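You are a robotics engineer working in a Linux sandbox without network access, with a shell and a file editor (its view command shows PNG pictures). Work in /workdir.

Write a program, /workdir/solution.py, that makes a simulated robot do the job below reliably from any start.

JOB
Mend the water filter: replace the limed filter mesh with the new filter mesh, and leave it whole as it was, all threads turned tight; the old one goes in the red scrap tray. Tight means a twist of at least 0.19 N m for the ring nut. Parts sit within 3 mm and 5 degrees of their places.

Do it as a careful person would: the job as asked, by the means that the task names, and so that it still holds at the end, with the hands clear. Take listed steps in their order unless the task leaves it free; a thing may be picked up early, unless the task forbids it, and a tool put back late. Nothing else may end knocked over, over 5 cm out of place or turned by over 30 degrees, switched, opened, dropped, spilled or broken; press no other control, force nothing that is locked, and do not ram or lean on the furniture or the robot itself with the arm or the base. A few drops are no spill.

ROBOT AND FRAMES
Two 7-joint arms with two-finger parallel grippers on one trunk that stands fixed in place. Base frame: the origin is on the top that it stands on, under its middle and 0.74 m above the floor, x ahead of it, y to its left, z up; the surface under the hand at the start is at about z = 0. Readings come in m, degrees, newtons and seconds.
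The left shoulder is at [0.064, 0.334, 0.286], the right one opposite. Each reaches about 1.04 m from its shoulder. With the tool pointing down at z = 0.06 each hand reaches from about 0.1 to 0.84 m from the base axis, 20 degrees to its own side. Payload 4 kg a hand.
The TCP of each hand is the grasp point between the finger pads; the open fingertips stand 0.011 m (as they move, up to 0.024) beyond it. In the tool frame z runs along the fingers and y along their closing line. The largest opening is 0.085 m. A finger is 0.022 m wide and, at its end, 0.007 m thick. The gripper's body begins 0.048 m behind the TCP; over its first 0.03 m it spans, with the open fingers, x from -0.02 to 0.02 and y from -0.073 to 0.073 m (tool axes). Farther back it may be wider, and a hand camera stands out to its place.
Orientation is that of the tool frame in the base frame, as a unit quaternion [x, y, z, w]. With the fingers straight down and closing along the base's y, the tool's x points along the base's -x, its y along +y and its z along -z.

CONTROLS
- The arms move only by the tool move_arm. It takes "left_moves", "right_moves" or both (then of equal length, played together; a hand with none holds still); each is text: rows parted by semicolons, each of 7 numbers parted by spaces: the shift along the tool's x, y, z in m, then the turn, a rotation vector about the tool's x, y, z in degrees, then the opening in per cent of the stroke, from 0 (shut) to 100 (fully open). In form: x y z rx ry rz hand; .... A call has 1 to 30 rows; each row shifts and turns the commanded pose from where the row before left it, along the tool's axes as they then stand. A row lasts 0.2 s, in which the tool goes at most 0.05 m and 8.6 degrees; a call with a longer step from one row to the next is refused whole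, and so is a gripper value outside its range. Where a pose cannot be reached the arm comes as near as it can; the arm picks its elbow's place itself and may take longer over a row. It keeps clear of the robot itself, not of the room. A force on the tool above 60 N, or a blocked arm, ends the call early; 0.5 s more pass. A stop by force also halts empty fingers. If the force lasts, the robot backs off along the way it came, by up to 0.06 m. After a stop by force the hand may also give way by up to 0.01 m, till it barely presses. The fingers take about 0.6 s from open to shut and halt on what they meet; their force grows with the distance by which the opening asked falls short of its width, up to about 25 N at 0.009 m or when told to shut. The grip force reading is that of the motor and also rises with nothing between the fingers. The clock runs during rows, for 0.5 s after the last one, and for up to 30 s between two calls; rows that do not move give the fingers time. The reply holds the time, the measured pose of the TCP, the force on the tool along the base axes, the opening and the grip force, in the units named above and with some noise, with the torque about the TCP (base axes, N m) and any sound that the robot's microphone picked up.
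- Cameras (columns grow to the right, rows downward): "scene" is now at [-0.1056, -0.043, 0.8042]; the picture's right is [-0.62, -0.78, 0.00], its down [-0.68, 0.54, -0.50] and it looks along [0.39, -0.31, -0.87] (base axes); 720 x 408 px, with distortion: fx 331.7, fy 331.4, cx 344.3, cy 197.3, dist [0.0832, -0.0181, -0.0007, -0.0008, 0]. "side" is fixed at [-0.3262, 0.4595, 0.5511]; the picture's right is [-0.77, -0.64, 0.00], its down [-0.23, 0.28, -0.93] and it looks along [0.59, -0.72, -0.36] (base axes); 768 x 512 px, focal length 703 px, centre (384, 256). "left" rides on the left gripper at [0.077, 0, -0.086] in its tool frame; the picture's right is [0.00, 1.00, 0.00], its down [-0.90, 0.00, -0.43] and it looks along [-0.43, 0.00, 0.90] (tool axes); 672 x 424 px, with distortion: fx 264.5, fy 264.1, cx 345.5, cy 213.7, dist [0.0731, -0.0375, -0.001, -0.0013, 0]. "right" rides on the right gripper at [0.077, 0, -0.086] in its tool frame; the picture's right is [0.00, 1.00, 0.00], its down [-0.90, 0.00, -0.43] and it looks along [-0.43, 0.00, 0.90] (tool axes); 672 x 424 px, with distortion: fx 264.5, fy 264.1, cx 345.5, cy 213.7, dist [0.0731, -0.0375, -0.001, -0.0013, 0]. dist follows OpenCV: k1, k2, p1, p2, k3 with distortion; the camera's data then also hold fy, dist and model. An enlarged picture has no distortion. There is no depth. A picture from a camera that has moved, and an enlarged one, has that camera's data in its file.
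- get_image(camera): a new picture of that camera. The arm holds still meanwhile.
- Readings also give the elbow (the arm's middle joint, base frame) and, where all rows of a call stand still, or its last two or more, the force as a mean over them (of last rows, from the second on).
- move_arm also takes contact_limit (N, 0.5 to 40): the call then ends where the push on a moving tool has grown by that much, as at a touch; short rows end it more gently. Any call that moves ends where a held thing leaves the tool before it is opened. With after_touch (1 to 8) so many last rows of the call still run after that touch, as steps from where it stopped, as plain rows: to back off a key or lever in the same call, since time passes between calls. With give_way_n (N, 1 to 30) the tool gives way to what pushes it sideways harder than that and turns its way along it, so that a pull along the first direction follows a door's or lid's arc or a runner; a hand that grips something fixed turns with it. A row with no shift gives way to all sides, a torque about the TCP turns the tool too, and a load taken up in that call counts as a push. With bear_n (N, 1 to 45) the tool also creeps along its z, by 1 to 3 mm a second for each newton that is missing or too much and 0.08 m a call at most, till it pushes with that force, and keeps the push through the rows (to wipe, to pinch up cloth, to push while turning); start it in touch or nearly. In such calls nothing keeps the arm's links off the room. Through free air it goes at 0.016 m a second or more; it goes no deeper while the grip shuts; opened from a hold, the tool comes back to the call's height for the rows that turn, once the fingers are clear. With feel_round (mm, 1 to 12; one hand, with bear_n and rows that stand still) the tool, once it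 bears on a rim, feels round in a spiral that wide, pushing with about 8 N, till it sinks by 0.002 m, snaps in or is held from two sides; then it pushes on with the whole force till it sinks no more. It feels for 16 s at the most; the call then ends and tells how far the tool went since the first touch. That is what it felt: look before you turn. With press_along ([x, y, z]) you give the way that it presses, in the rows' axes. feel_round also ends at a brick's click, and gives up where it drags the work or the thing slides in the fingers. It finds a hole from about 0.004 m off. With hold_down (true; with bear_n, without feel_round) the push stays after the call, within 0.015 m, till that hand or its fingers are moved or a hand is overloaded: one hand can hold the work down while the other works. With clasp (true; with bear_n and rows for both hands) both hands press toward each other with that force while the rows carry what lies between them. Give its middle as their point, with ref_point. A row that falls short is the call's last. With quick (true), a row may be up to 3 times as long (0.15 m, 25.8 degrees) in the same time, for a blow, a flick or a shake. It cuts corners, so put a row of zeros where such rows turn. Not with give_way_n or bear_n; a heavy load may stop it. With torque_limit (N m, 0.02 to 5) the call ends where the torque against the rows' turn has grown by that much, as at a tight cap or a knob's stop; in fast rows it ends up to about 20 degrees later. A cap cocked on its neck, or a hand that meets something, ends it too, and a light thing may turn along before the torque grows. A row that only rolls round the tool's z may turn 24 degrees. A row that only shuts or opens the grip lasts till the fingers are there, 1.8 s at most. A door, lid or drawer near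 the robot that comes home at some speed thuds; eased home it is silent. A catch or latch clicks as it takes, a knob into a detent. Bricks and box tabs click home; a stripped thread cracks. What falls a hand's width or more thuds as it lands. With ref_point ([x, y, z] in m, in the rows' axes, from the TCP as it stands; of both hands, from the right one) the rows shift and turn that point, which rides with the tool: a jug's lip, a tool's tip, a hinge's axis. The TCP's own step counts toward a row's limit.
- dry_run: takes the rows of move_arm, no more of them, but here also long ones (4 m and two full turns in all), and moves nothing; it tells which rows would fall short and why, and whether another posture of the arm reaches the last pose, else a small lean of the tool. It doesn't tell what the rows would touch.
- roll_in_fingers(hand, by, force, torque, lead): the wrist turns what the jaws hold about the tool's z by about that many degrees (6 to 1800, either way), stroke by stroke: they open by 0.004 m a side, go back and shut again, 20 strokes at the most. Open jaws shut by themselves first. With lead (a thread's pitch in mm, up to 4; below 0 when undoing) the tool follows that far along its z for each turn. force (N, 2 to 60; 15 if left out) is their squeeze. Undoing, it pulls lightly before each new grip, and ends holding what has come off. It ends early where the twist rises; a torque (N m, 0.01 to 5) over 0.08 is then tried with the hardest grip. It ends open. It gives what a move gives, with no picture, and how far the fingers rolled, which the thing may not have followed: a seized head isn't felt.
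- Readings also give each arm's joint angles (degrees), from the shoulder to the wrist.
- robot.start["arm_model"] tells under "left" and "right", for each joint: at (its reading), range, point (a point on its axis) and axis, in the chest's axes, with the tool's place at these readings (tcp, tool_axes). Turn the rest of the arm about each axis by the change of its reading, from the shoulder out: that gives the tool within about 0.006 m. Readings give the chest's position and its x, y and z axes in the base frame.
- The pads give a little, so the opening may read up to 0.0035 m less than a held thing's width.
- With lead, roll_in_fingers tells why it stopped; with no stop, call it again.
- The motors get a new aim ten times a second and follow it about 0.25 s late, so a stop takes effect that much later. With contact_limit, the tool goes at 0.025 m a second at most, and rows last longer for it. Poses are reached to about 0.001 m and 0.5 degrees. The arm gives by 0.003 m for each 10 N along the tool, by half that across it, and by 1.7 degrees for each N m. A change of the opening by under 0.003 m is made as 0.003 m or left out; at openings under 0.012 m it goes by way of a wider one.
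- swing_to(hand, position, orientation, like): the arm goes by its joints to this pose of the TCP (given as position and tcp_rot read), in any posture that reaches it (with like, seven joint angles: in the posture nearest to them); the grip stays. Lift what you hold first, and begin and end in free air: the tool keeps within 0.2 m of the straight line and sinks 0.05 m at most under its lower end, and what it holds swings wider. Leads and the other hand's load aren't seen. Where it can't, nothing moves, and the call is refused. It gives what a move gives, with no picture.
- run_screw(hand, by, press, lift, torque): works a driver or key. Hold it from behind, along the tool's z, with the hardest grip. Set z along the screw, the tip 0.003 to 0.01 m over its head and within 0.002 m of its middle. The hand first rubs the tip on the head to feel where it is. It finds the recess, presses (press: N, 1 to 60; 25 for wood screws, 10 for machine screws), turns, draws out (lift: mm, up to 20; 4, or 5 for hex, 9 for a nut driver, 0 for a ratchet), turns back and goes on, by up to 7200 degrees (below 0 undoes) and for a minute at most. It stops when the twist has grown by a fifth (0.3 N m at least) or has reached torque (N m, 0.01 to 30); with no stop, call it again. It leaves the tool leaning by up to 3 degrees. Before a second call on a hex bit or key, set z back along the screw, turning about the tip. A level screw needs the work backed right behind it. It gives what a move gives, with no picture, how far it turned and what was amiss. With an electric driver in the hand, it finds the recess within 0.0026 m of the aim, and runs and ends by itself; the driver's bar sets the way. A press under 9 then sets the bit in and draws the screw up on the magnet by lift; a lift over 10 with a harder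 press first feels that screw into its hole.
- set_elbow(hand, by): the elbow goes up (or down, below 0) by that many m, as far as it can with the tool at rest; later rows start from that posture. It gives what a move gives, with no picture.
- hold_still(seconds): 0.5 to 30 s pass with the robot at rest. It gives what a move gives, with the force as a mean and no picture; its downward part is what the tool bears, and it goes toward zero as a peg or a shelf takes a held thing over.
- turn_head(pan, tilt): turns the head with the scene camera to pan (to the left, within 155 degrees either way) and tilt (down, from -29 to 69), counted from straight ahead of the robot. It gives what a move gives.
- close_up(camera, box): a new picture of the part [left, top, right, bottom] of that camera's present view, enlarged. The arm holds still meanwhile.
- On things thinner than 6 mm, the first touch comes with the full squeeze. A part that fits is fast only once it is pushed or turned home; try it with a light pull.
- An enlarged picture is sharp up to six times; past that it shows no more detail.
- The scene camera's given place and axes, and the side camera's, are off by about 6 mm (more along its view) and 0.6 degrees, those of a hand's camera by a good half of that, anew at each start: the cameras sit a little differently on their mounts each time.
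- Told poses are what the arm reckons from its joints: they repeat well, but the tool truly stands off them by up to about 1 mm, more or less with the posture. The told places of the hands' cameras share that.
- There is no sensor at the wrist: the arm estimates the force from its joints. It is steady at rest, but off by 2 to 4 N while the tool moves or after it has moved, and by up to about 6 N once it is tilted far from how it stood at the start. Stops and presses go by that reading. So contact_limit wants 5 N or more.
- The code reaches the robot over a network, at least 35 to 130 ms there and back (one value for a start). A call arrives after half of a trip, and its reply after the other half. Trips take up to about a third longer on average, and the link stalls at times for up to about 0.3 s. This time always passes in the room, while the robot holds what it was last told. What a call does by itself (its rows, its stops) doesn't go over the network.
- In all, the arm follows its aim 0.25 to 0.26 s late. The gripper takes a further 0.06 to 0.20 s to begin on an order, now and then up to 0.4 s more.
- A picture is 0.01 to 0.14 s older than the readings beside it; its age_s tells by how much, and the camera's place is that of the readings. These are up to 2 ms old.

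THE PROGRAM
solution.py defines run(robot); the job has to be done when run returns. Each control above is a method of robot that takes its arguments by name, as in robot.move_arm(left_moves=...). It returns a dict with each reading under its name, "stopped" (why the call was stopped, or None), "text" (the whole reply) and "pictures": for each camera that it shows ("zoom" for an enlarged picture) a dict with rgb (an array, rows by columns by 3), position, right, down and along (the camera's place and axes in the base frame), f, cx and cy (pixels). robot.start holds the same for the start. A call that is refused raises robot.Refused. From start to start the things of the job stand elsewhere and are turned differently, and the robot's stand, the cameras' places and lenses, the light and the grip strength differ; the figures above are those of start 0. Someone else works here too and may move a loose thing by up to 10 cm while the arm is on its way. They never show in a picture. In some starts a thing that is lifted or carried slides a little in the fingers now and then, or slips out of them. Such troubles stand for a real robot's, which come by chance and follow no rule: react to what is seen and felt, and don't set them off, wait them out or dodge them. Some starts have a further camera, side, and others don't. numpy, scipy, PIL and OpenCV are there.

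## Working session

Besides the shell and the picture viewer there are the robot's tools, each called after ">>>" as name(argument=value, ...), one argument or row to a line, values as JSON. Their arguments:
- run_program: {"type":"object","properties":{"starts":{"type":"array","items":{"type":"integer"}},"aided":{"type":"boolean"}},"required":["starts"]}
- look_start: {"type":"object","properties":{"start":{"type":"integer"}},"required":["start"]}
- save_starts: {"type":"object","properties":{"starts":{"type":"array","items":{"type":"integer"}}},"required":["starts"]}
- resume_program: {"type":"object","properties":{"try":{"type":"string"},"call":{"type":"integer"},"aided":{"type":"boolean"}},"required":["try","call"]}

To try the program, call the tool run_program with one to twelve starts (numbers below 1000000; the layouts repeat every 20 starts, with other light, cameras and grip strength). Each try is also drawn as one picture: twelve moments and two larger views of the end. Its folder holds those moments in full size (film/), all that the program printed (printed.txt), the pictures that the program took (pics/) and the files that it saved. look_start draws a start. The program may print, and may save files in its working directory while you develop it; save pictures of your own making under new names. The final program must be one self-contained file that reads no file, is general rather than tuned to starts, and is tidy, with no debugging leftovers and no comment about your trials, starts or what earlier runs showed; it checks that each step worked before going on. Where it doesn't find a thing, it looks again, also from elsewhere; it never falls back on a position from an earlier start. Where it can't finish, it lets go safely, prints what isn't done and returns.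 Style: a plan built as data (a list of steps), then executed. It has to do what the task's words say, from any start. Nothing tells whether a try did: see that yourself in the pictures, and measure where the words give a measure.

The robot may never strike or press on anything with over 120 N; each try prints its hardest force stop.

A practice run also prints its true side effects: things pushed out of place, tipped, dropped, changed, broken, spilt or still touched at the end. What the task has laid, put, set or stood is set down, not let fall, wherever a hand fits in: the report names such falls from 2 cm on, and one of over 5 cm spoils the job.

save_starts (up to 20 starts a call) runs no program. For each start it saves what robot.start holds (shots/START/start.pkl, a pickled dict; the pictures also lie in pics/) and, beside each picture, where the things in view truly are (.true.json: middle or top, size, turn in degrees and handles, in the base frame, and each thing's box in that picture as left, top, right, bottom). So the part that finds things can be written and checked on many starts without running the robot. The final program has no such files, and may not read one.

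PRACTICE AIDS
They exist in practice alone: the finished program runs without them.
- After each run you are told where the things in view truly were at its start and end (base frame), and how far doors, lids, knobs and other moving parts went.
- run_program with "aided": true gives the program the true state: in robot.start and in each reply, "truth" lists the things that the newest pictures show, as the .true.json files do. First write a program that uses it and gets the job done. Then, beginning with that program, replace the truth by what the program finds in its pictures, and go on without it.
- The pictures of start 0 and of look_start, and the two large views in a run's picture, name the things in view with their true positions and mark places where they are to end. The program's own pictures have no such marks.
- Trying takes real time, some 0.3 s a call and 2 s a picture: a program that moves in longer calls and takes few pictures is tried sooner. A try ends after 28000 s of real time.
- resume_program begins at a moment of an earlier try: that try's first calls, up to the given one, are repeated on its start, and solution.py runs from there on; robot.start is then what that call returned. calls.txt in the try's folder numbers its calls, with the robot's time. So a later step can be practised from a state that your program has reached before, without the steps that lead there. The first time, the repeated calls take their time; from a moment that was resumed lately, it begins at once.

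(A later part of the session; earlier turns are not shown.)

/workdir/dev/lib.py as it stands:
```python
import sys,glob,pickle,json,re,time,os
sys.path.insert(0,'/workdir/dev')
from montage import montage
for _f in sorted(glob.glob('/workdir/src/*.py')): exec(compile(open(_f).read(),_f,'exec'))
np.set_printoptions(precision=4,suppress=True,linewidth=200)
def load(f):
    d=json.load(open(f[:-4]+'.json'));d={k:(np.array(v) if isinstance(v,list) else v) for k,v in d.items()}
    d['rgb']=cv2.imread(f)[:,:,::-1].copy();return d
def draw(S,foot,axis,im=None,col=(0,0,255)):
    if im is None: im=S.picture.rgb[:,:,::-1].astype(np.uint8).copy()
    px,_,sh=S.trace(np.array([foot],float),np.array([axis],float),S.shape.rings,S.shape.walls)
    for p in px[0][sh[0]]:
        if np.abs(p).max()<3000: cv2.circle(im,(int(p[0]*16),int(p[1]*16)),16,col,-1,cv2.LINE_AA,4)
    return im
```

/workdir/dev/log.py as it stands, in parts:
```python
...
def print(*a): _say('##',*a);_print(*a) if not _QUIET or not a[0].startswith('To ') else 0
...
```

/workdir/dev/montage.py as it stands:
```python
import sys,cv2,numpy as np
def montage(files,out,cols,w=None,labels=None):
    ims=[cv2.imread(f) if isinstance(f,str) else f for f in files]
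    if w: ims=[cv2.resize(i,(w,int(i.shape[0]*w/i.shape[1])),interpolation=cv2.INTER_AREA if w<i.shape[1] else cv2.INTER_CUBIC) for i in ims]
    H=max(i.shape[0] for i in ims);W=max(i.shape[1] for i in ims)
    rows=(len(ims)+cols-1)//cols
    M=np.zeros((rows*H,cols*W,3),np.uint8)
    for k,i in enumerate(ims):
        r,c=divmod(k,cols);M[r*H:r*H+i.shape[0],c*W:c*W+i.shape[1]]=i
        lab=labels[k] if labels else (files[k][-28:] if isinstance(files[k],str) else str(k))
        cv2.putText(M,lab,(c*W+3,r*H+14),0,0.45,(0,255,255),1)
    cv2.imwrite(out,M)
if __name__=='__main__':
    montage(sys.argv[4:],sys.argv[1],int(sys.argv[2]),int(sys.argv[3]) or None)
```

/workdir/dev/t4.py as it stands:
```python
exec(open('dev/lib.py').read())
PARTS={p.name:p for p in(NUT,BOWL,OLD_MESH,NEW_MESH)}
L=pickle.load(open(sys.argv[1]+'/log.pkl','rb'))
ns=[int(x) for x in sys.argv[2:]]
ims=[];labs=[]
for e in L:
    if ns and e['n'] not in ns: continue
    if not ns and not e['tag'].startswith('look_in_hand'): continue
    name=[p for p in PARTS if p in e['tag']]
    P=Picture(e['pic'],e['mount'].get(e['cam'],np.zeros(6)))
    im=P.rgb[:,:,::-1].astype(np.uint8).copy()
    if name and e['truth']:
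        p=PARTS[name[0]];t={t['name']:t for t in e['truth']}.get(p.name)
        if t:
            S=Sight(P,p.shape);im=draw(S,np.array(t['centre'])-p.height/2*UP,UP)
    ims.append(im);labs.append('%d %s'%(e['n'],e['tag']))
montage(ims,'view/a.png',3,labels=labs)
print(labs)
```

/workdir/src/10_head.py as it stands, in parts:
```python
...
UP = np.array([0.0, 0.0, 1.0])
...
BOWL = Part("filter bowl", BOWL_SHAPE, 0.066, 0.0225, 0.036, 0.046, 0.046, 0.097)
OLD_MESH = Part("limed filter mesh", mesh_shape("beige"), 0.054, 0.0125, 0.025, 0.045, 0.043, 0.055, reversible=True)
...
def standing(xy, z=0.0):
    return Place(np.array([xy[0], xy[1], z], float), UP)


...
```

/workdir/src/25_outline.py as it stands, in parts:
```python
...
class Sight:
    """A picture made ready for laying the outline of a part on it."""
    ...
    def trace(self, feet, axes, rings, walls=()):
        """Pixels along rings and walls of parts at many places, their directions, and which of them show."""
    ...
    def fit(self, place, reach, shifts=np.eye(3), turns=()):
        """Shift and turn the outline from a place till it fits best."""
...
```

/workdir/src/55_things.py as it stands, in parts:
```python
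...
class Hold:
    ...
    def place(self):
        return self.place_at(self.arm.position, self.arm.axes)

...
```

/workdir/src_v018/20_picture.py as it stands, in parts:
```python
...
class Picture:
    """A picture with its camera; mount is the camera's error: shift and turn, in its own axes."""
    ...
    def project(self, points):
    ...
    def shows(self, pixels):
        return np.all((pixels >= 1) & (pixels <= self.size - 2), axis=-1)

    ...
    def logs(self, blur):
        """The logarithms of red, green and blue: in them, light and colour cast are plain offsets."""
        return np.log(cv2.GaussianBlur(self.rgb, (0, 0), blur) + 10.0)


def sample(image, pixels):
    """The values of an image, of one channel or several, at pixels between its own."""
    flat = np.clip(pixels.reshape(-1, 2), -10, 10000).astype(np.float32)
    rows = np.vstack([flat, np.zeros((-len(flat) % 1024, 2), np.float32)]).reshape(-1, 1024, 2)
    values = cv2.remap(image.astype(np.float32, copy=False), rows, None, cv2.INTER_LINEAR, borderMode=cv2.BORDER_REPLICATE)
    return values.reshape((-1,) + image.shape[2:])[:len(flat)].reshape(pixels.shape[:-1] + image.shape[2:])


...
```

```bash
cd /workdir && python3 dev/sum.py runs/019_start10 runs/019_start21 runs/019_start3 runs/019_start6 | grep -v "rolled"
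```

```text
===== runs/019_start10
 6 21 joints untangle left [131. -8. 127. 91. 7. 84. -5.] [ 4. 6. 5. 90. -0. 84. 0.] 6.4 s
 25 53 calib right 5 [1.1 1.4 1.9] [-0.1 0. 0. ] [350.2 85.1 60. ] misfit 0.45
 42 148 ref ring nut [-0.8 -0.1 3.6] r tilt 0 lean 0 w 57.6 err [0.8 0.2 1.7] tilt 0/1 [0.42, 0.42]
 67 197 ['heard: thud']
 68 197 DROP bowl [334. -87. 74.] spin -17
 83 229 SEARCH bowl [334. 74. 20.] err [ 47.6 146.5 0.2] tilt 94/95 [0.26, 0.26, 0.41, 0.6, 0.11, 0.25, 0.27, 0.42, 0.12, 0.44, 0.41, 0.57, 0.45, 0.48] cpu 20
 83 229 ## To lift off the bowl and put it aside: the bowl slipped out of the fingers
 96 263 ['heard: thud, thud']
 97 263 DROP limed mesh [239. 97. 94.] spin 20
 104 271 SEARCH limed mesh [326. 104. 122.] err [ -96.1 -329.7 848.6] tilt 27/90 [0.33, 0.47, 0.63, 0.49, 0.19, 0.7] cpu 16
 104 271 ## To put the limed mesh in the scrap tray: the limed mesh slipped out of the fingers
 108 292 look r limed mesh [338. 100. 91.] shift [ 1.6 1.9 -6.3] err [ -96.8 -331.1 841.8] tilt 29/90 [0.61] cpu 0
 113 303 ## To put the limed mesh in the scrap tray: the fingers did not get the limed mesh
 120 312 SEARCH limed mesh [351. 107. 111.] err [ -70.9 -327.4 837.5] tilt 19/90 [0.37, 0.51, 0.55, 0.39, 0.68] cpu 18
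 120 312 FAILED look_at [0.37, 0.51, 0.55, 0.39, 0.68] [([0.422, 0.434, -0.727], 90)]
 120 312 ## To put the limed mesh in the scrap tray: the limed mesh was not where it should be
 123 339 joints untangle right [42. 7. 48. 91. -6. 84. 7.] [ 8. 6. 9. 90. -1. 84. 1.] 2.7 s
 130 350 SEARCH limed mesh [346. 86. 14.] err [ -76.1 -348.1 740.8] tilt 87/90 [0.41, 0.58, 0.42, 0.58] cpu 7
 130 350 FAILED look_at [0.41, 0.58, 0.42, 0.58] [([0.422, 0.434, -0.727], 90)]
 130 350 ## To put the limed mesh in the scrap tray: the limed mesh was not where it should be
 132 361 ## Stopped: no hand can get to the limed mesh. Not done: put the limed mesh in the scrap tray; fit the new mesh; fit the bowl; put the ring nut on; tighten the ring nut; draw the ha
===== runs/019_start21
 23 48 calib left 5 [-0.3 -0.4 -1.4] [ 0.4 -0. -0.1] [215.6 -99.7 60. ] misfit 0.37
 66 194 ['heard: thud']
 67 194 DROP bowl [ 289. -133. 120.] spin 12
 74 203 SEARCH bowl [ 193. -192. 21.] err [-253.4 8.4 0.6] tilt 93/95 [0.41, 0.31, 0.62, 0.47, 0.53, 0.61] cpu 6
 74 203 ## To lift off the bowl and put it aside: the bowl slipped out of the fingers
 78 214 look l bowl [ 159. -152. 32.] shift [-35.4 72.2 9.5] err [-255.3 45.5 4.8] tilt 103/95 [0.17, 0.13, 0.33, 0.5] cpu 2
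 78 214 ## To lift off the bowl and put it aside: the bowl is not quite where it was thought to be
 89 236 DROP limed mesh [ 224. -211. 90.] spin -18
 99 260 SEARCH limed mesh [ 168. -181. 14.] err [3. 0.2 0.9] tilt 90/90 [0.25, 0.42, 0.42, 0.09, 0.49, 0.31, 0.61, 0.42, 0.61] cpu 20
 99 260 ## To put the limed mesh in the scrap tray: the limed mesh slipped out of the fingers
 101 276 ## Stopped: no hand can get to the limed mesh. Not done: put the limed mesh in the scrap tray; fit the new mesh; fit the bowl; put the ring nut on; tighten the ring nut; draw the ha
===== runs/019_start3
 6 18 joints untangle left [34. 7. 40. 91. -4. 84. 6.] [ 6. 6. 7. 90. -1. 84. 1.] 2.4 s
 25 50 calib left 5 [-0.3 -2.1 1.6] [-0.2 0. -0. ] [ 215.1 -149.3 60. ] misfit 0.28
 63 191 DROP bowl [277. 9. 33.] spin 13
 76 225 joints untangle left [40. 7. 47. 91. -6. 84. 7.] [ 5. 6. 6. 90. -1. 84. 1.] 2.8 s
 80 226 SEARCH bowl [50. -9. 20.] err [-225.6 71.8 0.2] tilt 94/95 [0.2, 0.22, 0.37, 0.43, 0.11, 0.29, 0.28, 0.35, 0.0, 0.27, 0.26, 0.44, 0.45, 0.4, 0.36, 0.61] cpu 28
 80 226 ## To lift off the bowl and put it aside: the bowl slipped out of the fingers
 120 314 stop move_arm stopped in row 13 (left hand): the held thing left the tool; the commanded pose is now the measured one
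 121 314 DROP new mesh [361. 154. 74.] spin -12
 128 321 SEARCH new mesh [388. 171. 12.] err [-0.8 0.1 -0.5] tilt 90/90 [0.23, 0.69] cpu 3
 128 321 ## To fit the new mesh: the new mesh slipped out of the fingers
 200 448 ## Stopped: no hand can get to the bowl. Not done: fit the bowl; put the ring nut on; tighten the ring nut; draw the hands clear.
===== runs/019_start6
 25 48 calib left 5 [ 0.7 2.7 -1.9] [-0.1 0.1 -0. ] [ 214.7 -250.1 60. ] misfit 0.42
 45 158 ['heard: thud']
 46 158 DROP ring nut [260. -85. 42.] spin 11
 53 166 SEARCH ring nut [250. -70. 8.] err [-1. -0.2 -0.5] tilt 0/0 [0.82, 0.48, 0.25] cpu 4
 53 166 ## To unscrew the ring nut and put it aside: the ring nut slipped out of the fingers
 87 223 DROP limed mesh [ 224. -361. 94.] spin 0
 94 232 SEARCH limed mesh [ 258. -337. 27.] err [0. 0. 0.1] tilt 0/0 [0.81, 0.51, 0.81, 0.55] cpu 6
 94 232 ## To put the limed mesh in the scrap tray: the limed mesh slipped out of the fingers
 152 340 DROP new mesh [282. 113. 74.] spin 14
 159 347 SEARCH new mesh [307. 94. 13.] err [-0.2 0.8 -0.5] tilt 90/90 [0.25, 0.75] cpu 3
 159 347 ## To fit the new mesh: the new mesh slipped out of the fingers
 179 383 look l new mesh [ 69. -176. 12.] shift [-45.2 -29.9 0.9] err [-0.1 -0.5 -0.5] tilt 90/90 [0.26, 0.83] cpu 2
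 195 417 hand new mesh [21. 0. 40.2] slid [ 2. 0. -2.5] lean -43.1 err [ 2.4 0.5 -0.1] tilt 3/180 [0.71, 0.71]
 233 482 DROP bowl [ 258. -236. 111.] spin -14
 240 490 SEARCH bowl [ 219. -252. 59.] err [-106.8 -36.3 39.1] tilt 12/95 [0.41, 0.38, 0.48, 0.53, 0.46] cpu 7
 240 490 ## To fit the bowl: the bowl slipped out of the fingers
 248 512 SEARCH bowl [ 213. -249. 33.] err [-113.4 -32.6 13. ] tilt 0/95 [0.78, 0.62, 0.61] cpu 7
 248 512 FAILED look_at [0.78, 0.62, 0.61] [([0.326, -0.216, 0.02], 95)]
 248 512 ## To fit the bowl: the bowl was not where it should be
 255 527 SEARCH bowl [ 213. -251. 33.] err [-113.4 -34.9 13. ] tilt 0/95 [0.72, 0.67, 0.57] cpu 7
 255 527 FAILED look_at [0.72, 0.67, 0.57] [([0.326, -0.216, 0.02], 95)]
 255 527 ## To fit the bowl: the bowl was not where it should be
 259 538 look l bowl [ 204. -232. 3.] shift [-8.8 18.8 2.9] err [-119.2 -13. 15.7] tilt 8/95 [0.38, 0.31, 0.54, 0.43, 0.44, 0.42] cpu 2
 259 538 ## To fit the bowl: the bowl is not quite where it was thought to be
 263 543 look l bowl [ 250. -250. 22.] shift [ 46.4 -17.8 19.5] err [-108.7 -34.9 0.2] tilt 94/95 [0.38, 0.36, 0.44, 0.44] cpu 2
 263 543 ## To fit the bowl: the bowl is not quite where it was thought to be
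 270 557 SEARCH bowl [ 216. -250. 26.] err [-109.6 -33.6 5.6] tilt 175/95 [0.79, 0.67, 0.59, 0.91, 0.81] cpu 19
 270 557 FAILED look_at [0.79, 0.67, 0.59, 0.91, 0.81] [([0.326, -0.216, 0.02], 95)]
 270 557 ## To fit the bowl: the bowl was not where it should be
 280 613 SEARCH bowl [ 229. -242. 72.] err [-97.3 -26.2 51.6] tilt 30/95 [0.77, 0.64, 0.58, 0.9, 0.86, 0.37, 0.31, 0.48, 0.43, 0.48, 0.33, 0.62] cpu 36
 280 613 FAILED look_at [0.77, 0.64, 0.58, 0.9, 0.86, 0.37, 0.31, 0.48, 0.43, 0.48, 0.33, 0.62] [([0.326, -0.216, 0.02], 95)]
 280 613 ## To fit the bowl: the bowl was not where it should be
 290 662 SEARCH bowl [ 200. -262. 25.] err [-126.2 -46.3 4.8] tilt 33/95 [0.74, 0.74, 0.6, 0.78, 0.8, 0.37, 0.33, 0.47, 0.43, 0.49, 0.36, 0.6] cpu 34
 290 662 FAILED look_at [0.74, 0.74, 0.6, 0.78, 0.8, 0.37, 0.33, 0.47, 0.43, 0.49, 0.36, 0.6] [([0.326, -0.216, 0.02], 95)]
 290 662 ## To fit the bowl: the bowl was not where it should be
 295 683 look l bowl [ 204. -264. 4.] shift [19.7 7.3 7.2] err [-127.3 -44.3 16.6] tilt 11/95 [0.33, 0.4, 0.28, 0.38, 0.39] cpu 2
 295 683 ## To fit the bowl: the bowl is not quite where it was thought to be
 301 697 look l bowl [ 213. -250. 0.] shift [ 8.8 13.4 -4.2] err [-113.3 -34.3 13. ] tilt 0/95 [0.45, 0.42, 0.34] cpu 2
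 301 697 ## To fit the bowl: the bowl is not quite where it was thought to be
 306 707 look l bowl [ 249. -271. 22.] shift [ 36.3 -20.8 21.9] err [-109. -56.3 9.6] tilt 76/95 [0.38, 0.45, 0.55, 0.44, 0.38, 0.5] cpu 2
 306 707 ## To fit the bowl: the bowl is not quite where it was thought to be
 309 718 ## Stopped: no hand can get to the bowl. Not done: fit the bowl; put the ring nut on; tighten the ring nut; draw the hands clear.
```

```bash
cd /workdir && python3 dev/sum.py runs/019_start4 runs/019_start1 | grep -v "rolled" | sed -E 's/\[[0-9., ]{60,}\]/[..]/; s/## To [^:]*:/##/' | cut -c1-150
```

```text
===== runs/019_start4
 23 50 calib left 5 [ 1.6 -0.4 0.1] [ 0.1 -0.1 -0. ] [ 165.2 -199.8 60. ] misfit 0.38
 44 159 hand ring nut [-1. 0. 26.8] slid [-0.6 0. 3.3] lean -0.3 err [-0.5 1. 1.8] tilt 0/1 [0.74, 0.74]
 65 193 DROP bowl [ 218. -195. 162.] spin 0
 72 202 SEARCH bowl [ 167. -199. 46.] err [-62.3 4. 22.3] tilt 19/103 [0.42, 0.38, 0.48, 0.57, 0.59, 0.57] cpu 6
 72 202 ## the bowl slipped out of the fingers
 86 229 DROP limed mesh [ 176. -254. 144.] spin 17
 93 239 SEARCH limed mesh [ 168. -196. 12.] err [-554.2 123.1 -0.5] tilt 90/90 [0.42, 0.51] cpu 6
 93 239 ## the limed mesh slipped out of the fingers
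 100 261 SEARCH limed mesh [ 172. -219. 116.] err [-550.5 100.2 102.9] tilt 23/90 [0.4, 0.51, 0.53, 0.36, 0.72] cpu 18
 100 261 FAILED look_at [0.4, 0.51, 0.53, 0.36, 0.72] [([0.722, -0.319, 0.013], 90)]
 100 261 ## the limed mesh was not where it should be
 104 282 look l limed mesh [ 169. -207. 94.] shift [-1.1 0.8 3.3] err [-553.2 102.4 106.7] tilt 20/90 [0.7] cpu 0
 112 296 ## the fingers did not get the limed mesh
 120 314 look r limed mesh [ 166. -199. 96.] shift [-3.1 9. 1.8] err [-554.5 103.2 103.8] tilt 40/90 [0.54] cpu 0
 120 314 ## the limed mesh is not quite where it was thought to be
 127 322 SEARCH limed mesh [ 191. -206. 128.] err [-531.3 113.1 114.8] tilt 24/90 [0.32, 0.52, 0.53, 0.35, 0.8] cpu 18
 127 322 FAILED look_at [0.32, 0.52, 0.53, 0.35, 0.8] [([0.722, -0.319, 0.013], 90)]
 127 322 ## the limed mesh was not where it should be
 134 349 SEARCH limed mesh [ 216. -337. 42.] err [-505.6 -17.8 28.7] tilt 91/90 [0.33, 0.52, 0.51] cpu 7
 134 349 FAILED look_at [0.33, 0.52, 0.51] [([0.722, -0.319, 0.013], 90)]
 134 349 ## the limed mesh was not where it should be
 141 365 SEARCH limed mesh [ 216. -435. 19.] err [-506. -116.3 5.8] tilt 95/90 [0.31, 0.46, 0.34, 0.54] cpu 7
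 141 365 FAILED look_at [0.31, 0.46, 0.34, 0.54] [([0.722, -0.319, 0.013], 90)]
 141 365 ## the limed mesh was not where it should be
 148 383 SEARCH limed mesh [ 149. -436. 17.] err [-572.9 -117.3 4.5] tilt 88/90 [0.26, 0.51, 0.54] cpu 6
 148 383 FAILED look_at [0.26, 0.51, 0.54] [([0.722, -0.319, 0.013], 90)]
 148 383 ## the limed mesh was not where it should be
 156 402 SEARCH limed mesh [ 214. -317. 14.] err [-507.7 2. 0.9] tilt 93/90 [0.31, 0.53, 0.53, 0.57] cpu 7
 156 402 FAILED look_at [0.31, 0.53, 0.53, 0.57] [([0.722, -0.319, 0.013], 90)]
 156 402 ## the limed mesh was not where it should be
 163 425 look l limed mesh [ 217. -321. 12.] shift [30. -4.2 -2.8] err [-505.1 25.1 -0.5] tilt 90/90 [0.23, 0.44, 0.44] cpu 2
 163 425 ## the limed mesh is not quite where it was thought to be
 170 438 SEARCH limed mesh [ 180. -229. 122.] err [-542.2 90.4 108.5] tilt 22/90 [0.24, 0.47, 0.48, 0.23, 0.65] cpu 13
 170 438 FAILED look_at [0.24, 0.47, 0.48, 0.23, 0.65] [([0.722, -0.319, 0.013], 90)]
 170 438 ## the limed mesh was not where it should be
 180 472 SEARCH limed mesh [ 172. -186. 123.] err [-550.3 133.1 109.6] tilt 20/90 [0.46, 0.51, 0.52, 0.51, 0.73] cpu 18
 180 472 FAILED look_at [0.46, 0.51, 0.52, 0.51, 0.73] [([0.722, -0.319, 0.013], 90)]
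 180 472 ## the limed mesh was not where it should be
 188 499 SEARCH limed mesh [ 172. -204. 51.] err [-549.7 115.3 38.2] tilt 24/90 [0.35, 0.45, 0.51, 0.51] cpu 7
 188 499 FAILED look_at [0.35, 0.45, 0.51, 0.51] [([0.722, -0.319, 0.013], 90)]
 188 499 ## the limed mesh was not where it should be
 192 511 look r limed mesh [ 176. -189. 34.] shift [ 4.3 25.6 7.9] err [-546.6 121.9 47.2] tilt 17/90 [0.46] cpu 0
 192 511 ## the limed mesh is not quite where it was thought to be
 196 514 look r limed mesh [ 172. -192. 37.] shift [-3.7 -2.9 3. ] err [-551. 118. 49.9] tilt 20/90 [0.43] cpu 0
 204 528 ## the fingers did not get the limed mesh
 206 534 ## Stopped: it went wrong too often. Not done: put the limed mesh in the scrap tray; fit the new mesh; fit the bowl; put the ring nut on; tig
===== runs/019_start1
 23 46 calib left 5 [-2.7 0.8 -5.6] [-0.1 -0.3 -0. ] [ 214.8 -100.5 59.9] misfit 0.46
 41 153 ['heard: thud']
 42 153 DROP ring nut [265. -6. 133.] spin 0
 49 160 SEARCH ring nut [197. -17. 17.] err [ 2. -1.7 -7.3] tilt 163/143 [0.4, 0.42, 0.58, 0.49, 0.53, 0.62] cpu 5
 49 160 ## the ring nut slipped out of the fingers
 106 260 ['heard: thud']
 107 260 DROP new mesh [255. -23. 111.] spin 17
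 114 268 SEARCH new mesh [238. 8. 16.] err [ 1.8 -1.1 3.6] tilt 83/90 [0.09, 0.56, 0.58] cpu 3
 114 268 ## the new mesh slipped out of the fingers
 149 306 SEARCH new mesh [238. 8. 15.] err [ 1.6 -0.7 3.4] tilt 84/90 [0.14, 0.53, 0.58, 0.0, 0.26, 0.23, 0.36, 0.38, 0.0, 0.21, 0.24, 0.42, 0.46, 0.0
 149 306 FAILED look_at [0.14, 0.53, 0.58, 0.0, 0.26, 0.23, 0.36, 0.38, 0.0, 0.21, 0.24, 0.42, 0.46, 0.0, 0.0, 0.0, 0.0, 0.0, 0.0, 0.34, 0.29, 0.0, 0.
 149 306 ## the new mesh was not where it should be
 185 363 SEARCH new mesh [243. -10. 14.] err [ 7.4 -18.7 1.5] tilt 92/90 [0.11, 0.52, 0.55, 0.0, 0.27, 0.24, 0.35, 0.37, 0.0, 0.18, 0.22, 0.42, 0.45, 
 185 363 FAILED look_at [0.11, 0.52, 0.55, 0.0, 0.27, 0.24, 0.35, 0.37, 0.0, 0.18, 0.22, 0.42, 0.45, 0.0, 0.0, 0.0, 0.0, 0.0, 0.0, 0.33, 0.28, 0.0, 0.
 185 363 ## the new mesh was not where it should be
 189 386 look l new mesh [215. -10. 16.] shift [-42.6 22.5 1.3] err [ 0.2 -1.9 2.2] tilt 94/90 [0.09, 0.63, 0.58] cpu 2
 189 386 ## the new mesh is not quite where it was thought to be
 193 393 look l new mesh [214. -8. 12.] shift [-1.4 1.8 -3.3] err [-0.5 -0.9 0.6] tilt 90/90 [0.22, 0.43, 0.43] cpu 3
 228 458 hand new mesh [21.6 0. 40.1] slid [ 3.1 0. -2.8] lean -44.9 err [ 1.9 -0.8 0.2] tilt 6/180 [0.69, 0.69]
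 231 465 MOVED leaflet [0.576, 0.14, 0.133] [0.578, 0.144, 0.133]
 268 527 ['heard: thud']
 269 527 DROP bowl [268. -30. 117.] spin 17
 276 536 SEARCH bowl [192. -22. 39.] err [-122.8 18.2 18.7] tilt 157/95 [0.39, 0.35, 0.39, 0.41, 0.29, 0.74] cpu 16
 276 536 ## the bowl slipped out of the fingers
 280 556 look l bowl [181. -14. 11.] shift [-21.1 15.9 -58.3] err [-122.4 15.1 19.8] tilt 29/95 [0.3, 0.34, 0.3, 0.49, 0.4, 0.33] cpu 2
 280 556 ## the bowl is not quite where it was thought to be
 284 561 look l bowl [190. -23. 21.] shift [ 8.8 -9.2 10.5] err [-117. 9.9 32.6] tilt 19/95 [0.31, 0.29, 0.29, 0.59, 0.45] cpu 2
 284 561 ## the bowl is not quite where it was thought to be
 294 584 SEARCH bowl [189. -2. 37.] err [-126. 38.4 17. ] tilt 12/95 [0.48, 0.56, 0.53, 0.71, 0.67, 0.53] cpu 8
 294 584 FAILED look_at [0.48, 0.56, 0.53, 0.71, 0.67, 0.53] [([0.315, -0.04, 0.02], 95)]
 294 584 ## the bowl was not where it should be
 300 604 look l bowl [181. -15. 5.] shift [-4.4 -7.5 0. ] err [-139.3 19.9 17.1] tilt 12/95 [0.41, 0.4, 0.31, 0.65, 0.64, 0.42] cpu 2
 300 604 ## the bowl is not quite where it was thought to be
 304 609 look l bowl [183. -13. 11.] shift [2.5 2.4 6.3] err [-142.6 15.1 19.8] tilt 30/95 [0.3, 0.29, 0.31, 0.59, 0.44] cpu 2
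 304 609 ## the bowl is not quite where it was thought to be
 308 614 look l bowl [212. -29. 34.] shift [ 28.6 -15.9 23.3] err [-135.8 11.5 9.5] tilt 99/95 [0.27, 0.28, 0.32, 0.42] cpu 2
 308 614 ## the bowl is not quite where it was thought to be
 312 622 look l bowl [183. -19. 10.] shift [-28.4 9.4 -24.4] err [-120.3 22.8 21. ] tilt 20/95 [0.31, 0.32, 0.33, 0.59, 0.56, 0.4] cpu 2
 312 622 ## the bowl is not quite where it was thought to be
 316 628 look l bowl [203. -12. 68.] shift [19.4 7.4 58.2] err [-123.1 27.8 17.1] tilt 161/95 [0.28, 0.3, 0.38, 0.63, 0.37] cpu 2
 316 628 ## the bowl is not quite where it was thought to be
 320 633 look l bowl [204. -9. 68.] shift [1.3 2.5 0.1] err [-121.5 30.2 17. ] tilt 161/95 [0.28, 0.31, 0.36, 0.55, 0.38] cpu 2
 328 647 ## the fingers did not get the bowl
 333 657 look l bowl [167. -12. 68.] shift [-37.4 -3. 0. ] err [-141.4 26.6 16. ] tilt 168/95 [0.41, 0.38, 0.35, 0.61, 0.64, 0.37] cpu 2
 333 657 ## the bowl is not quite where it was thought to be
 337 666 look l bowl [181. -15. 5.] shift [ 14.6 -2.2 -63.3] err [-126.4 24.3 17.1] tilt 13/95 [0.38, 0.39, 0.33, 0.61, 0.57, 0.4] cpu 2
 337 666 ## the bowl is not quite where it was thought to be
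 342 678 look l bowl [180. -11. 6.] shift [-1.8 3.1 0.7] err [-143.6 27.7 17.6] tilt 15/95 [0.38, 0.36, 0.36, 0.62, 0.61, 0.4] cpu 2
 342 678 ## the bowl is not quite where it was thought to be
 352 697 SEARCH bowl [183. -23. 38.] err [-132. 16.8 18.2] tilt 18/95 [0.53, 0.5, 0.54, 0.72, 0.53] cpu 7
 352 697 FAILED look_at [0.53, 0.5, 0.54, 0.72, 0.53] [([0.315, -0.04, 0.02], 95)]
 352 697 ## the bowl was not where it should be
 356 707 look l bowl [183. -10. 11.] shift [3. 3.4 4.7] err [-128.8 13.1 19.9] tilt 31/95 [0.3, 0.28, 0.34, 0.57, 0.44] cpu 2
 363 721 ## the fingers did not get the bowl
 366 730 joints untangle left [35. 7. 41. 91. -5. 84. 6.] [ 5. 6. 6. 90. -1. 84. 1.] 2.5 s
 366 730 ## Stopped: it went wrong too often. Not done: fit the bowl; put the ring nut on; tighten the ring nut; draw the hands clear.
```

```bash
cd /workdir && cat > dev/t15.py <<'E'
exec(open('dev/lib.py').read())
np.set_printoptions(precision=2)
ims=[];labs=[]
for run in sorted(glob.glob('runs/01[789]*')):
    L=pickle.load(open(run+'/log.pkl','rb'));out=[];ben=[]
    for e in L:
        if e['cam']=='scene' or not e['bench']: continue
        P=Picture(e['pic'],e['mount'][e['cam']]);lg=P.logs(1.)
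        flat=lg[::4,::4].reshape(-1,3);b=np.median(flat[flat.sum(1)>=np.median(flat.sum(1))],axis=0)
        if 'bowl' in e['tag'] and e['tag'].startswith('look_at'): ben.append(b)
        if e['tag'].startswith('look_at limed'):
            t={t['name']:t for t in e['truth']}.get(OLD_MESH.name)
            if not t or t['tilt']>3: continue
            S=Sight(P,OLD_MESH.shape);f=S.fit(standing(t['centre'],t['centre'][2]-.027),.001)
            for ring in OLD_MESH.shape.paint[:2]+OLD_MESH.shape.paint[3:]:
                px,_,sh=S.trace(f.place.foot[None],UP[None],(ring,));c=np.median(sample(lg,px)[sh],axis=0)
                out.append('%5.2f %5.2f'%(c[0]-c[1],c[1]-c[2]))
            out.append('b %5.2f %5.2f |'%(b[0]-b[1],b[1]-b[2]))
    ben=np.array(ben)
    print(run[5:],' ; '.join(out[:8]),'bench',ben.mean(1).round(2)[:4])
E
python3 dev/t15.py | cut -c1-230 | awk 'NR%2'; python3 dev/t4.py runs/019_start4 92 99 103 133 140 71
```

```text
['71 search filter bowl', '92 search limed filter mesh', '99 search limed filter mesh', '103 look_at limed filter mesh', '133 search limed filter mesh', '140 search limed filter mesh']Traceback (most recent call last):
  File "/workdir/dev/t15.py", line 7, in <module>
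    if e['cam']=='scene' or not e['bench']: continue
                                ~^^^^^^^^^
KeyError: 'bench'
```

View /workdir/view/a.png

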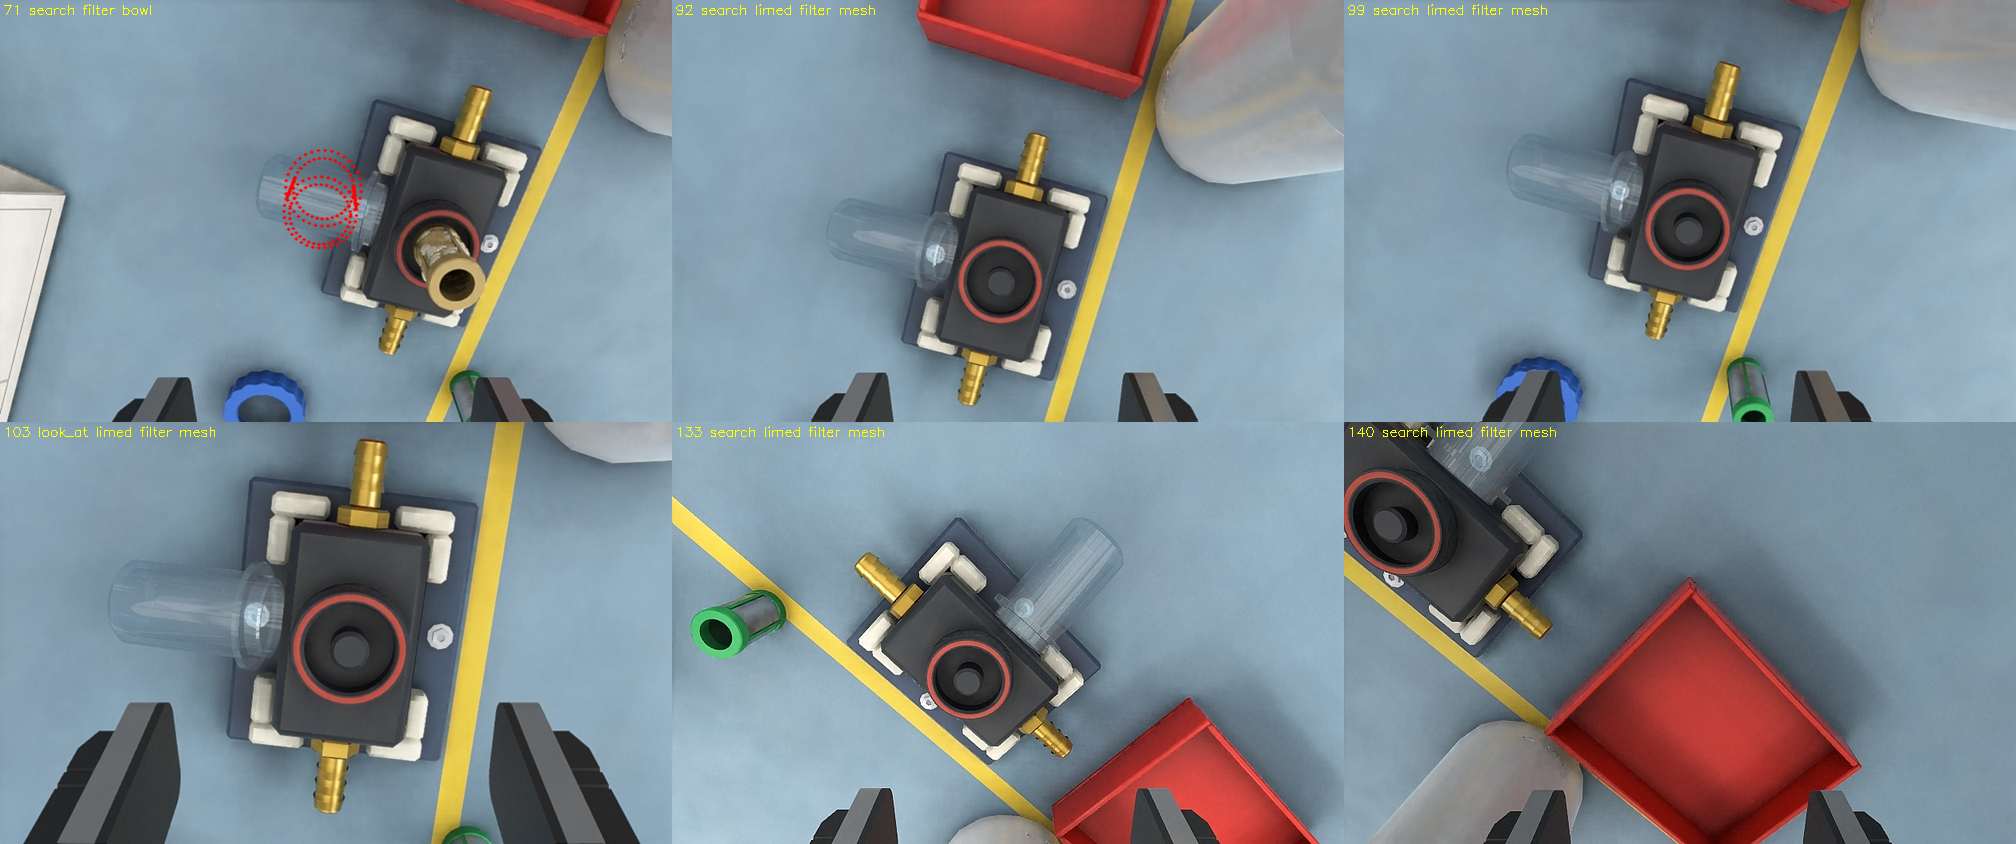

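```bash
cd /workdir && sed -i "s/not e\['bench'\]/not e.get('bench',1)/" dev/t15.py && python3 dev/t15.py | cut -c1-230 | awk 'NR%2'; python3 - <<'E'
exec(open('/workdir/dev/lib.py').read())
np.set_printoptions(precision=2)
L={e['n']:e for e in pickle.load(open('/workdir/runs/019_start4/log.pkl','rb'))}
lg=Picture(L[103]['pic']).logs(1.)
for n,(x,y) in dict(brass=(368,60),brass2=(355,95),white=(300,82),seal=(297,230),line=(492,200),head=(350,140),plate=(440,140),bench=(100,50),bowl=(170,185),bowlplate=(240,160),base=(600,20),finger=(130,340),pad=(160,330)).items():
    c=lg[y,x];print(n,'%.2f %.2f lum %.2f'%(c[0]-c[1],c[1]-c[2],c.mean()),end='; ')
lg=Picture(L[140]['pic']).logs(1.);c=lg[300,350];print('tray %.2f %.2f lum %.2f'%(c[0]-c[1],c[1]-c[2],c.mean()))
E
```

```text
017_start20  0.13  0.40 ;  0.10  0.32 ;  0.09  0.21 ; b -0.16 -0.05 | ;  0.13  0.40 ;  0.23  0.41 ;  0.42  0.23 ; b  0.06 -0.02 | bench [5.21 5.22 5.22 5.33]
017_start23  0.15  0.44 ;  0.15  0.43 ;  0.14  0.36 ; b -0.15 -0.04 | ;  0.15  0.45 ;  0.31  0.45 ;  0.46  0.45 ; b  0.07  0.01 | bench [5.19 5.29 5.3  5.33]
017_start27  0.11  0.36 ;  0.09  0.33 ;  0.12  0.32 ; b -0.18 -0.09 | ;  0.11  0.36 ;  0.26  0.34 ;  0.45  0.32 ; b  0.04 -0.06 | bench [5.39 5.38 5.39 5.4 ]
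017_start31  0.14  0.40 ;  0.10  0.31 ;  0.09  0.22 ; b -0.16 -0.07 | ;  0.13  0.39 ;  0.22  0.40 ;  0.38  0.34 ; b  0.15 -0.03 | bench [5.31 5.19 5.29 5.29]
017_start34  0.14  0.41 ;  0.15  0.35 ;  0.14  0.34 ; b -0.15 -0.05 | ;  0.14  0.42 ;  0.34  0.42 ;  0.53  0.34 ; b  0.21 -0.02 | bench [5.24 5.17 5.18 5.25]
017_start36  0.11  0.36 ;  0.11  0.38 ;  0.10  0.32 ; b -0.18 -0.10 | ;  0.11  0.33 ;  0.25  0.36 ;  0.46  0.38 ; b  0.39 -0.03 | bench [5.16 5.17 5.2  5.21]
018_start10  0.14  0.42 ;  0.14  0.40 ;  0.16  0.42 ; b -0.15 -0.06 | ;  0.15  0.43 ;  0.18  0.46 ;  0.35  0.43 ; b  0.23  0.01 | bench [5.37 5.36]
018_start21  0.16  0.38 ;  0.17  0.36 ;  0.15  0.36 ; b -0.14 -0.08 | ;  0.15  0.38 ;  0.27  0.44 ;  0.47  0.38 ; b  0.09 -0.02 | bench [5.3  5.36 5.3  5.33]
018_start37  0.14  0.39 ;  0.14  0.31 ;  0.11  0.34 ; b -0.16 -0.09 | ;  0.13  0.40 ;  0.26  0.36 ;  0.59  0.32 ; b  0.18 -0.06 | bench [5.24 5.27 5.24 5.32]
019_start1  0.14  0.40 ;  0.13  0.37 ;  0.14  0.38 ; b -0.15 -0.06 | ;  0.15  0.39 ;  0.32  0.41 ;  0.52  0.40 ; b  0.40  0.00 | bench [5.2  5.2  5.19 5.16]
019_start21  0.16  0.39 ;  0.18  0.37 ;  0.17  0.35 ; b -0.14 -0.08 | bench [5.35 5.36]
019_start4  0.14  0.39 ;  0.14  0.35 ;  0.10  0.24 ; b -0.15 -0.06 | bench [5.18]
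brass 0.19 0.75 lum 4.96; brass2 0.19 0.75 lum 4.96; white 0.01 0.08 lum 5.35; seal 0.70 0.11 lum 4.78; line -0.01 0.21 lum 5.19; head -0.01 -0.03 lum 4.34; plate 0.02 0.07 lum 5.43; bench -0.16 -0.10 lum 5.10; bowl -0.11 -0.07 lum 5.11; bowlplate -0.15 -0.10 lum 4.82; base -0.04 -0.02 lum 5.21; finger -0.03 -0.02 lum 4.43; pad -0.04 -0.00 lum 4.20; tray 1.03 0.09 lum 4.59
```

```bash
cd /workdir && cat > dev/t16.py <<'E'
exec(open('dev/lib.py').read())
np.set_printoptions(precision=2)
rings=((0.016,0.015,0,1),(0.016,0.035,0,1),(0.016,0.055,0,1))
for run in sorted(glob.glob('runs/01[789]*'))[::2]:
    L=pickle.load(open(run+'/log.pkl','rb'));out=[];non=[]
    for e in L:
        if e['cam']=='scene' or not e['truth']: continue
        T={t['name']:t for t in e['truth']};t=T.get(BOWL.name)
        P=Picture(e['pic'],L[-1]['mount'][e['cam']])
        if 'bowl' in e['tag'] and t and t['tilt']<3: foot=np.array(t['centre'])-.033*UP;to=out
        elif e['tag'].startswith('look_at') and 'mesh' in e['tag'] and 'filter head' in T: foot=np.array([*T['filter head']['centre'][:2],.046]);to=non
        else: continue
        S=Sight(P,BOWL.shape);px,_,sh=S.trace(foot[None],UP[None],rings)
        if not P.shows(px).all(): continue
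        v=sample(P.logs(1.).min(-1),px)[0];to.append('%s%.2f/%.2f'%(e['tag'][0]+('F' if abs(foot[2]-.046)<.003 else ''),np.percentile(v,15),np.median(v)))
    print(run[5:],' '.join(out[:8]),'| none:',' '.join(non[:2]))
E
python3 dev/t16.py
```

```text
017_start20 lF4.32/4.69 sF4.38/4.59 l4.67/4.89 l4.71/4.83 l4.71/4.85 s4.67/4.97 l4.65/4.81 lF4.38/4.86 | none: lF3.75/4.37 lF3.62/4.40
017_start23 lF4.42/4.70 sF4.53/4.70 l4.66/4.83 l4.84/5.01 l4.85/5.02 s4.78/4.84 l4.72/4.98 lF4.53/4.86 | none: lF3.72/4.55 lF3.49/4.38
017_start27 lF4.41/4.89 sF4.40/4.62 l4.68/4.88 l4.73/4.91 l4.73/4.88 s4.61/4.68 l4.70/4.85 lF4.38/4.79 | none: lF3.74/4.50 lF3.66/4.58
017_start31 lF4.51/4.94 sF4.33/4.64 l4.71/4.87 l4.77/4.99 l4.86/5.09 s4.67/4.88 l4.68/4.91 lF4.40/4.91 | none: lF3.68/4.21 lF3.48/4.45
017_start34 lF4.34/4.81 sF4.43/4.62 l4.58/4.77 l4.74/4.90 l4.74/4.90 s4.54/4.71 l4.52/4.83 lF4.34/4.75 | none: lF3.79/4.47 lF3.57/4.53
017_start36 lF4.34/4.79 sF4.36/4.58 l4.33/4.52 l4.64/4.84 l4.67/4.85 s4.49/4.63 l4.36/4.62 lF4.25/4.70 | none: lF4.03/4.56 lF3.33/4.39
018_start10 lF4.64/5.03 sF4.71/4.99 l4.75/4.95 l5.00/5.09 | none: lF4.03/4.58
018_start21 lF4.49/4.91 sF4.49/4.68 l4.81/4.92 l4.95/5.09 s4.69/4.78 l4.96/5.05 s4.75/4.90 l4.77/4.97 | none: lF3.88/4.57 lF3.69/4.28
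018_start37 lF4.44/4.83 sF4.40/4.60 l4.78/4.94 l4.75/4.92 s4.48/4.58 l4.56/4.77 lF4.44/4.88 | none: lF3.61/4.39 lF3.39/4.35
019_start1 lF4.31/4.78 sF4.31/4.48 l4.50/4.69 l4.75/4.88 l4.72/4.87 s4.61/4.74 | none: lF3.74/4.39 lF3.39/4.34
019_start21 lF4.54/4.92 sF4.49/4.68 | none: lF3.83/4.55
019_start4 lF4.38/4.71 sF4.37/4.55 | none: lF3.60/4.23 lF3.91/4.18
```

```bash
cd /workdir && cat > dev/t17.py <<'E'
exec(open('dev/lib.py').read())
ims=[];labs=[]
for run in('018_start37','019_start10','019_start3','019_start6'):
    L=[e for e in pickle.load(open('runs/'+run+'/log.pkl','rb')) if e['cam']=='scene' and e['pic']['f']<400 and 'dist' in e['pic']]
    a,b=L[0],[e for e in L if e['tag'].startswith(('search','look'))][0]
    A,B=Picture(a['pic']),Picture(b['pic'])
    print(run,a['n'],b['n'],np.abs(A.axes-B.axes).max(),np.abs(A.origin-B.origin).max())
    d=B.logs(.8)-A.logs(.8);d-=np.median(d,axis=(0,1));print(np.median(np.abs(d)))
    im=np.clip(128+d[:,:,::-1]*900,0,255).astype(np.uint8)
    t={t['name']:t for t in b['truth']}[BOWL.name];p=B.project(np.array(t['centre']));cv2.circle(im,(int(p[0]),int(p[1])),26,(0,0,255),1)
    ims.append(cv2.resize(im,None,fx=1.35,fy=1.35));labs.append(run)
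montage(ims,'view/a.png',2,labels=labs)
E
python3 dev/t17.py
```

```text
018_start37 6 76 0.00010000000000000005 0.0
0.0037136078
019_start10 7 81 0.0 0.0
0.004555702
019_start3 7 77 0.00010000000000000005 0.0
0.008795261Traceback (most recent call last):
  File "/workdir/dev/t17.py", line 5, in <module>
    a,b=L[0],[e for e in L if e['tag'].startswith(('search','look'))][0]
             ~~~~~~~~~~~~~~~~~~~~~~~~~~~~~~~~~~~~~~~~~~~~~~~~~~~~~~~~^^^
IndexError: list index out of range
```

View /workdir/view/a.png

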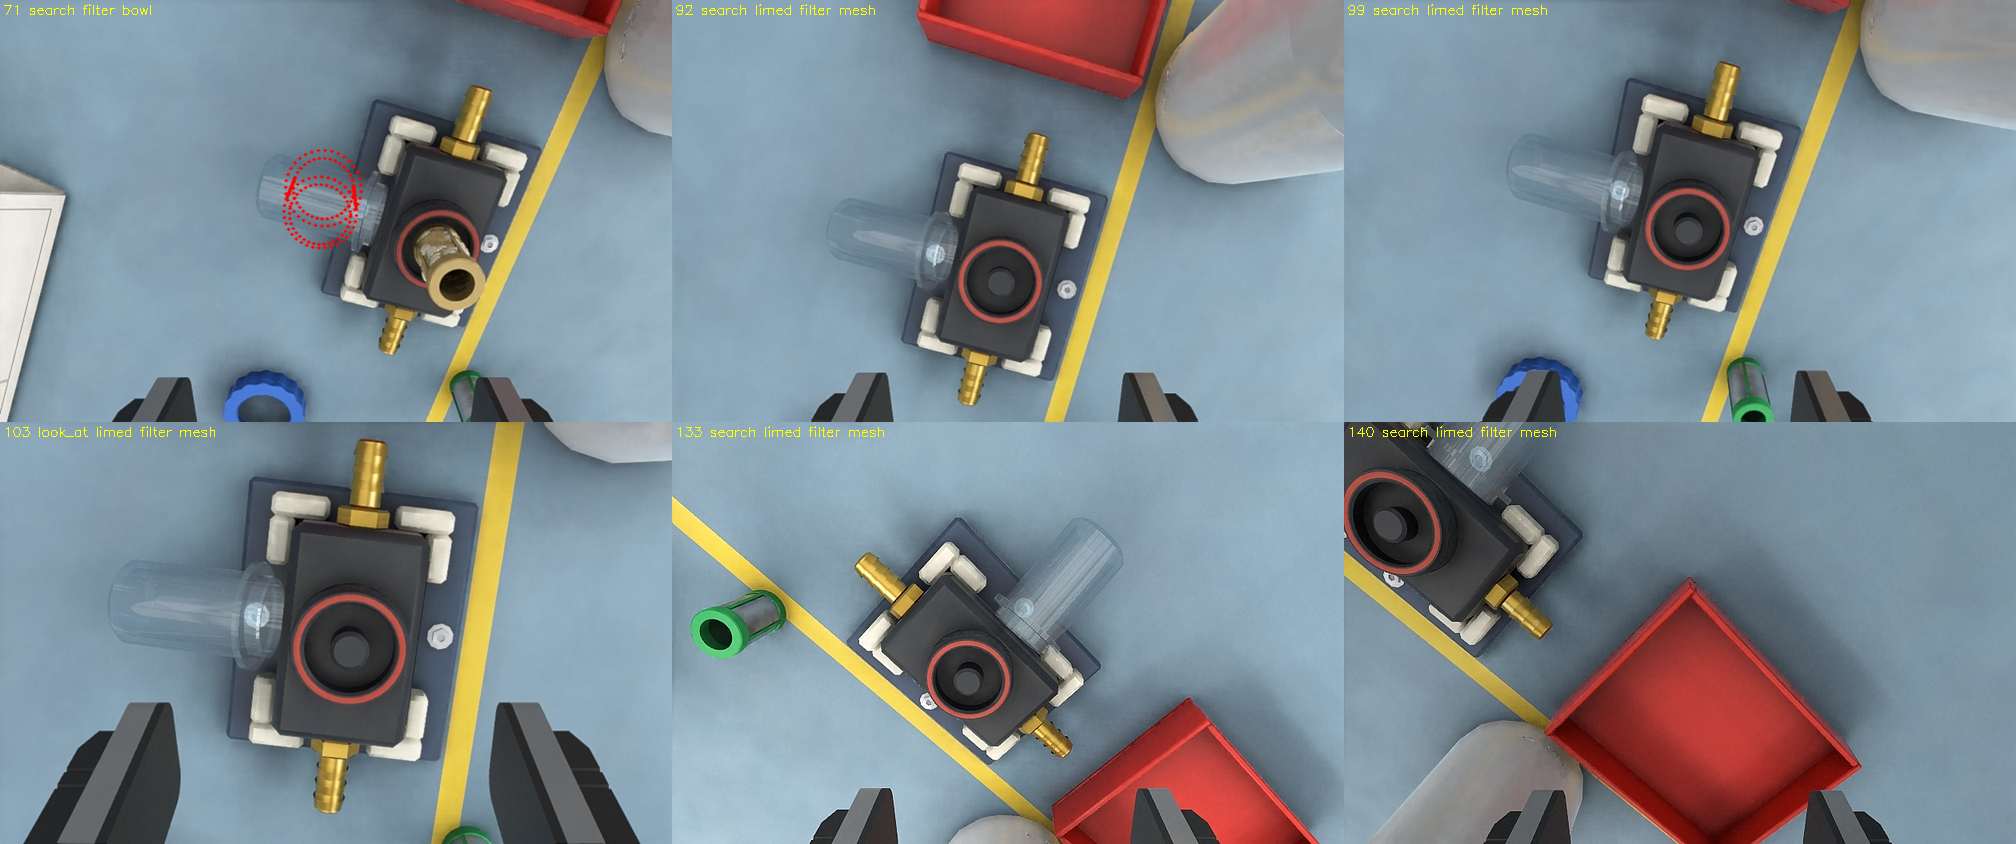

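```bash
cd /workdir && sed -i "s/a,b=L\[0\],.*/a,b=L[0],L[1]/" dev/t17.py && python3 dev/t17.py
```

```text
018_start37 6 76 0.00010000000000000005 0.0
0.0037136078
019_start10 7 81 0.0 0.0
0.004555702
019_start3 7 77 0.00010000000000000005 0.0
0.008795261Traceback (most recent call last):
  File "/workdir/dev/t17.py", line 5, in <module>
    a,b=L[0],L[1]
             ~^^^
IndexError: list index out of range
```

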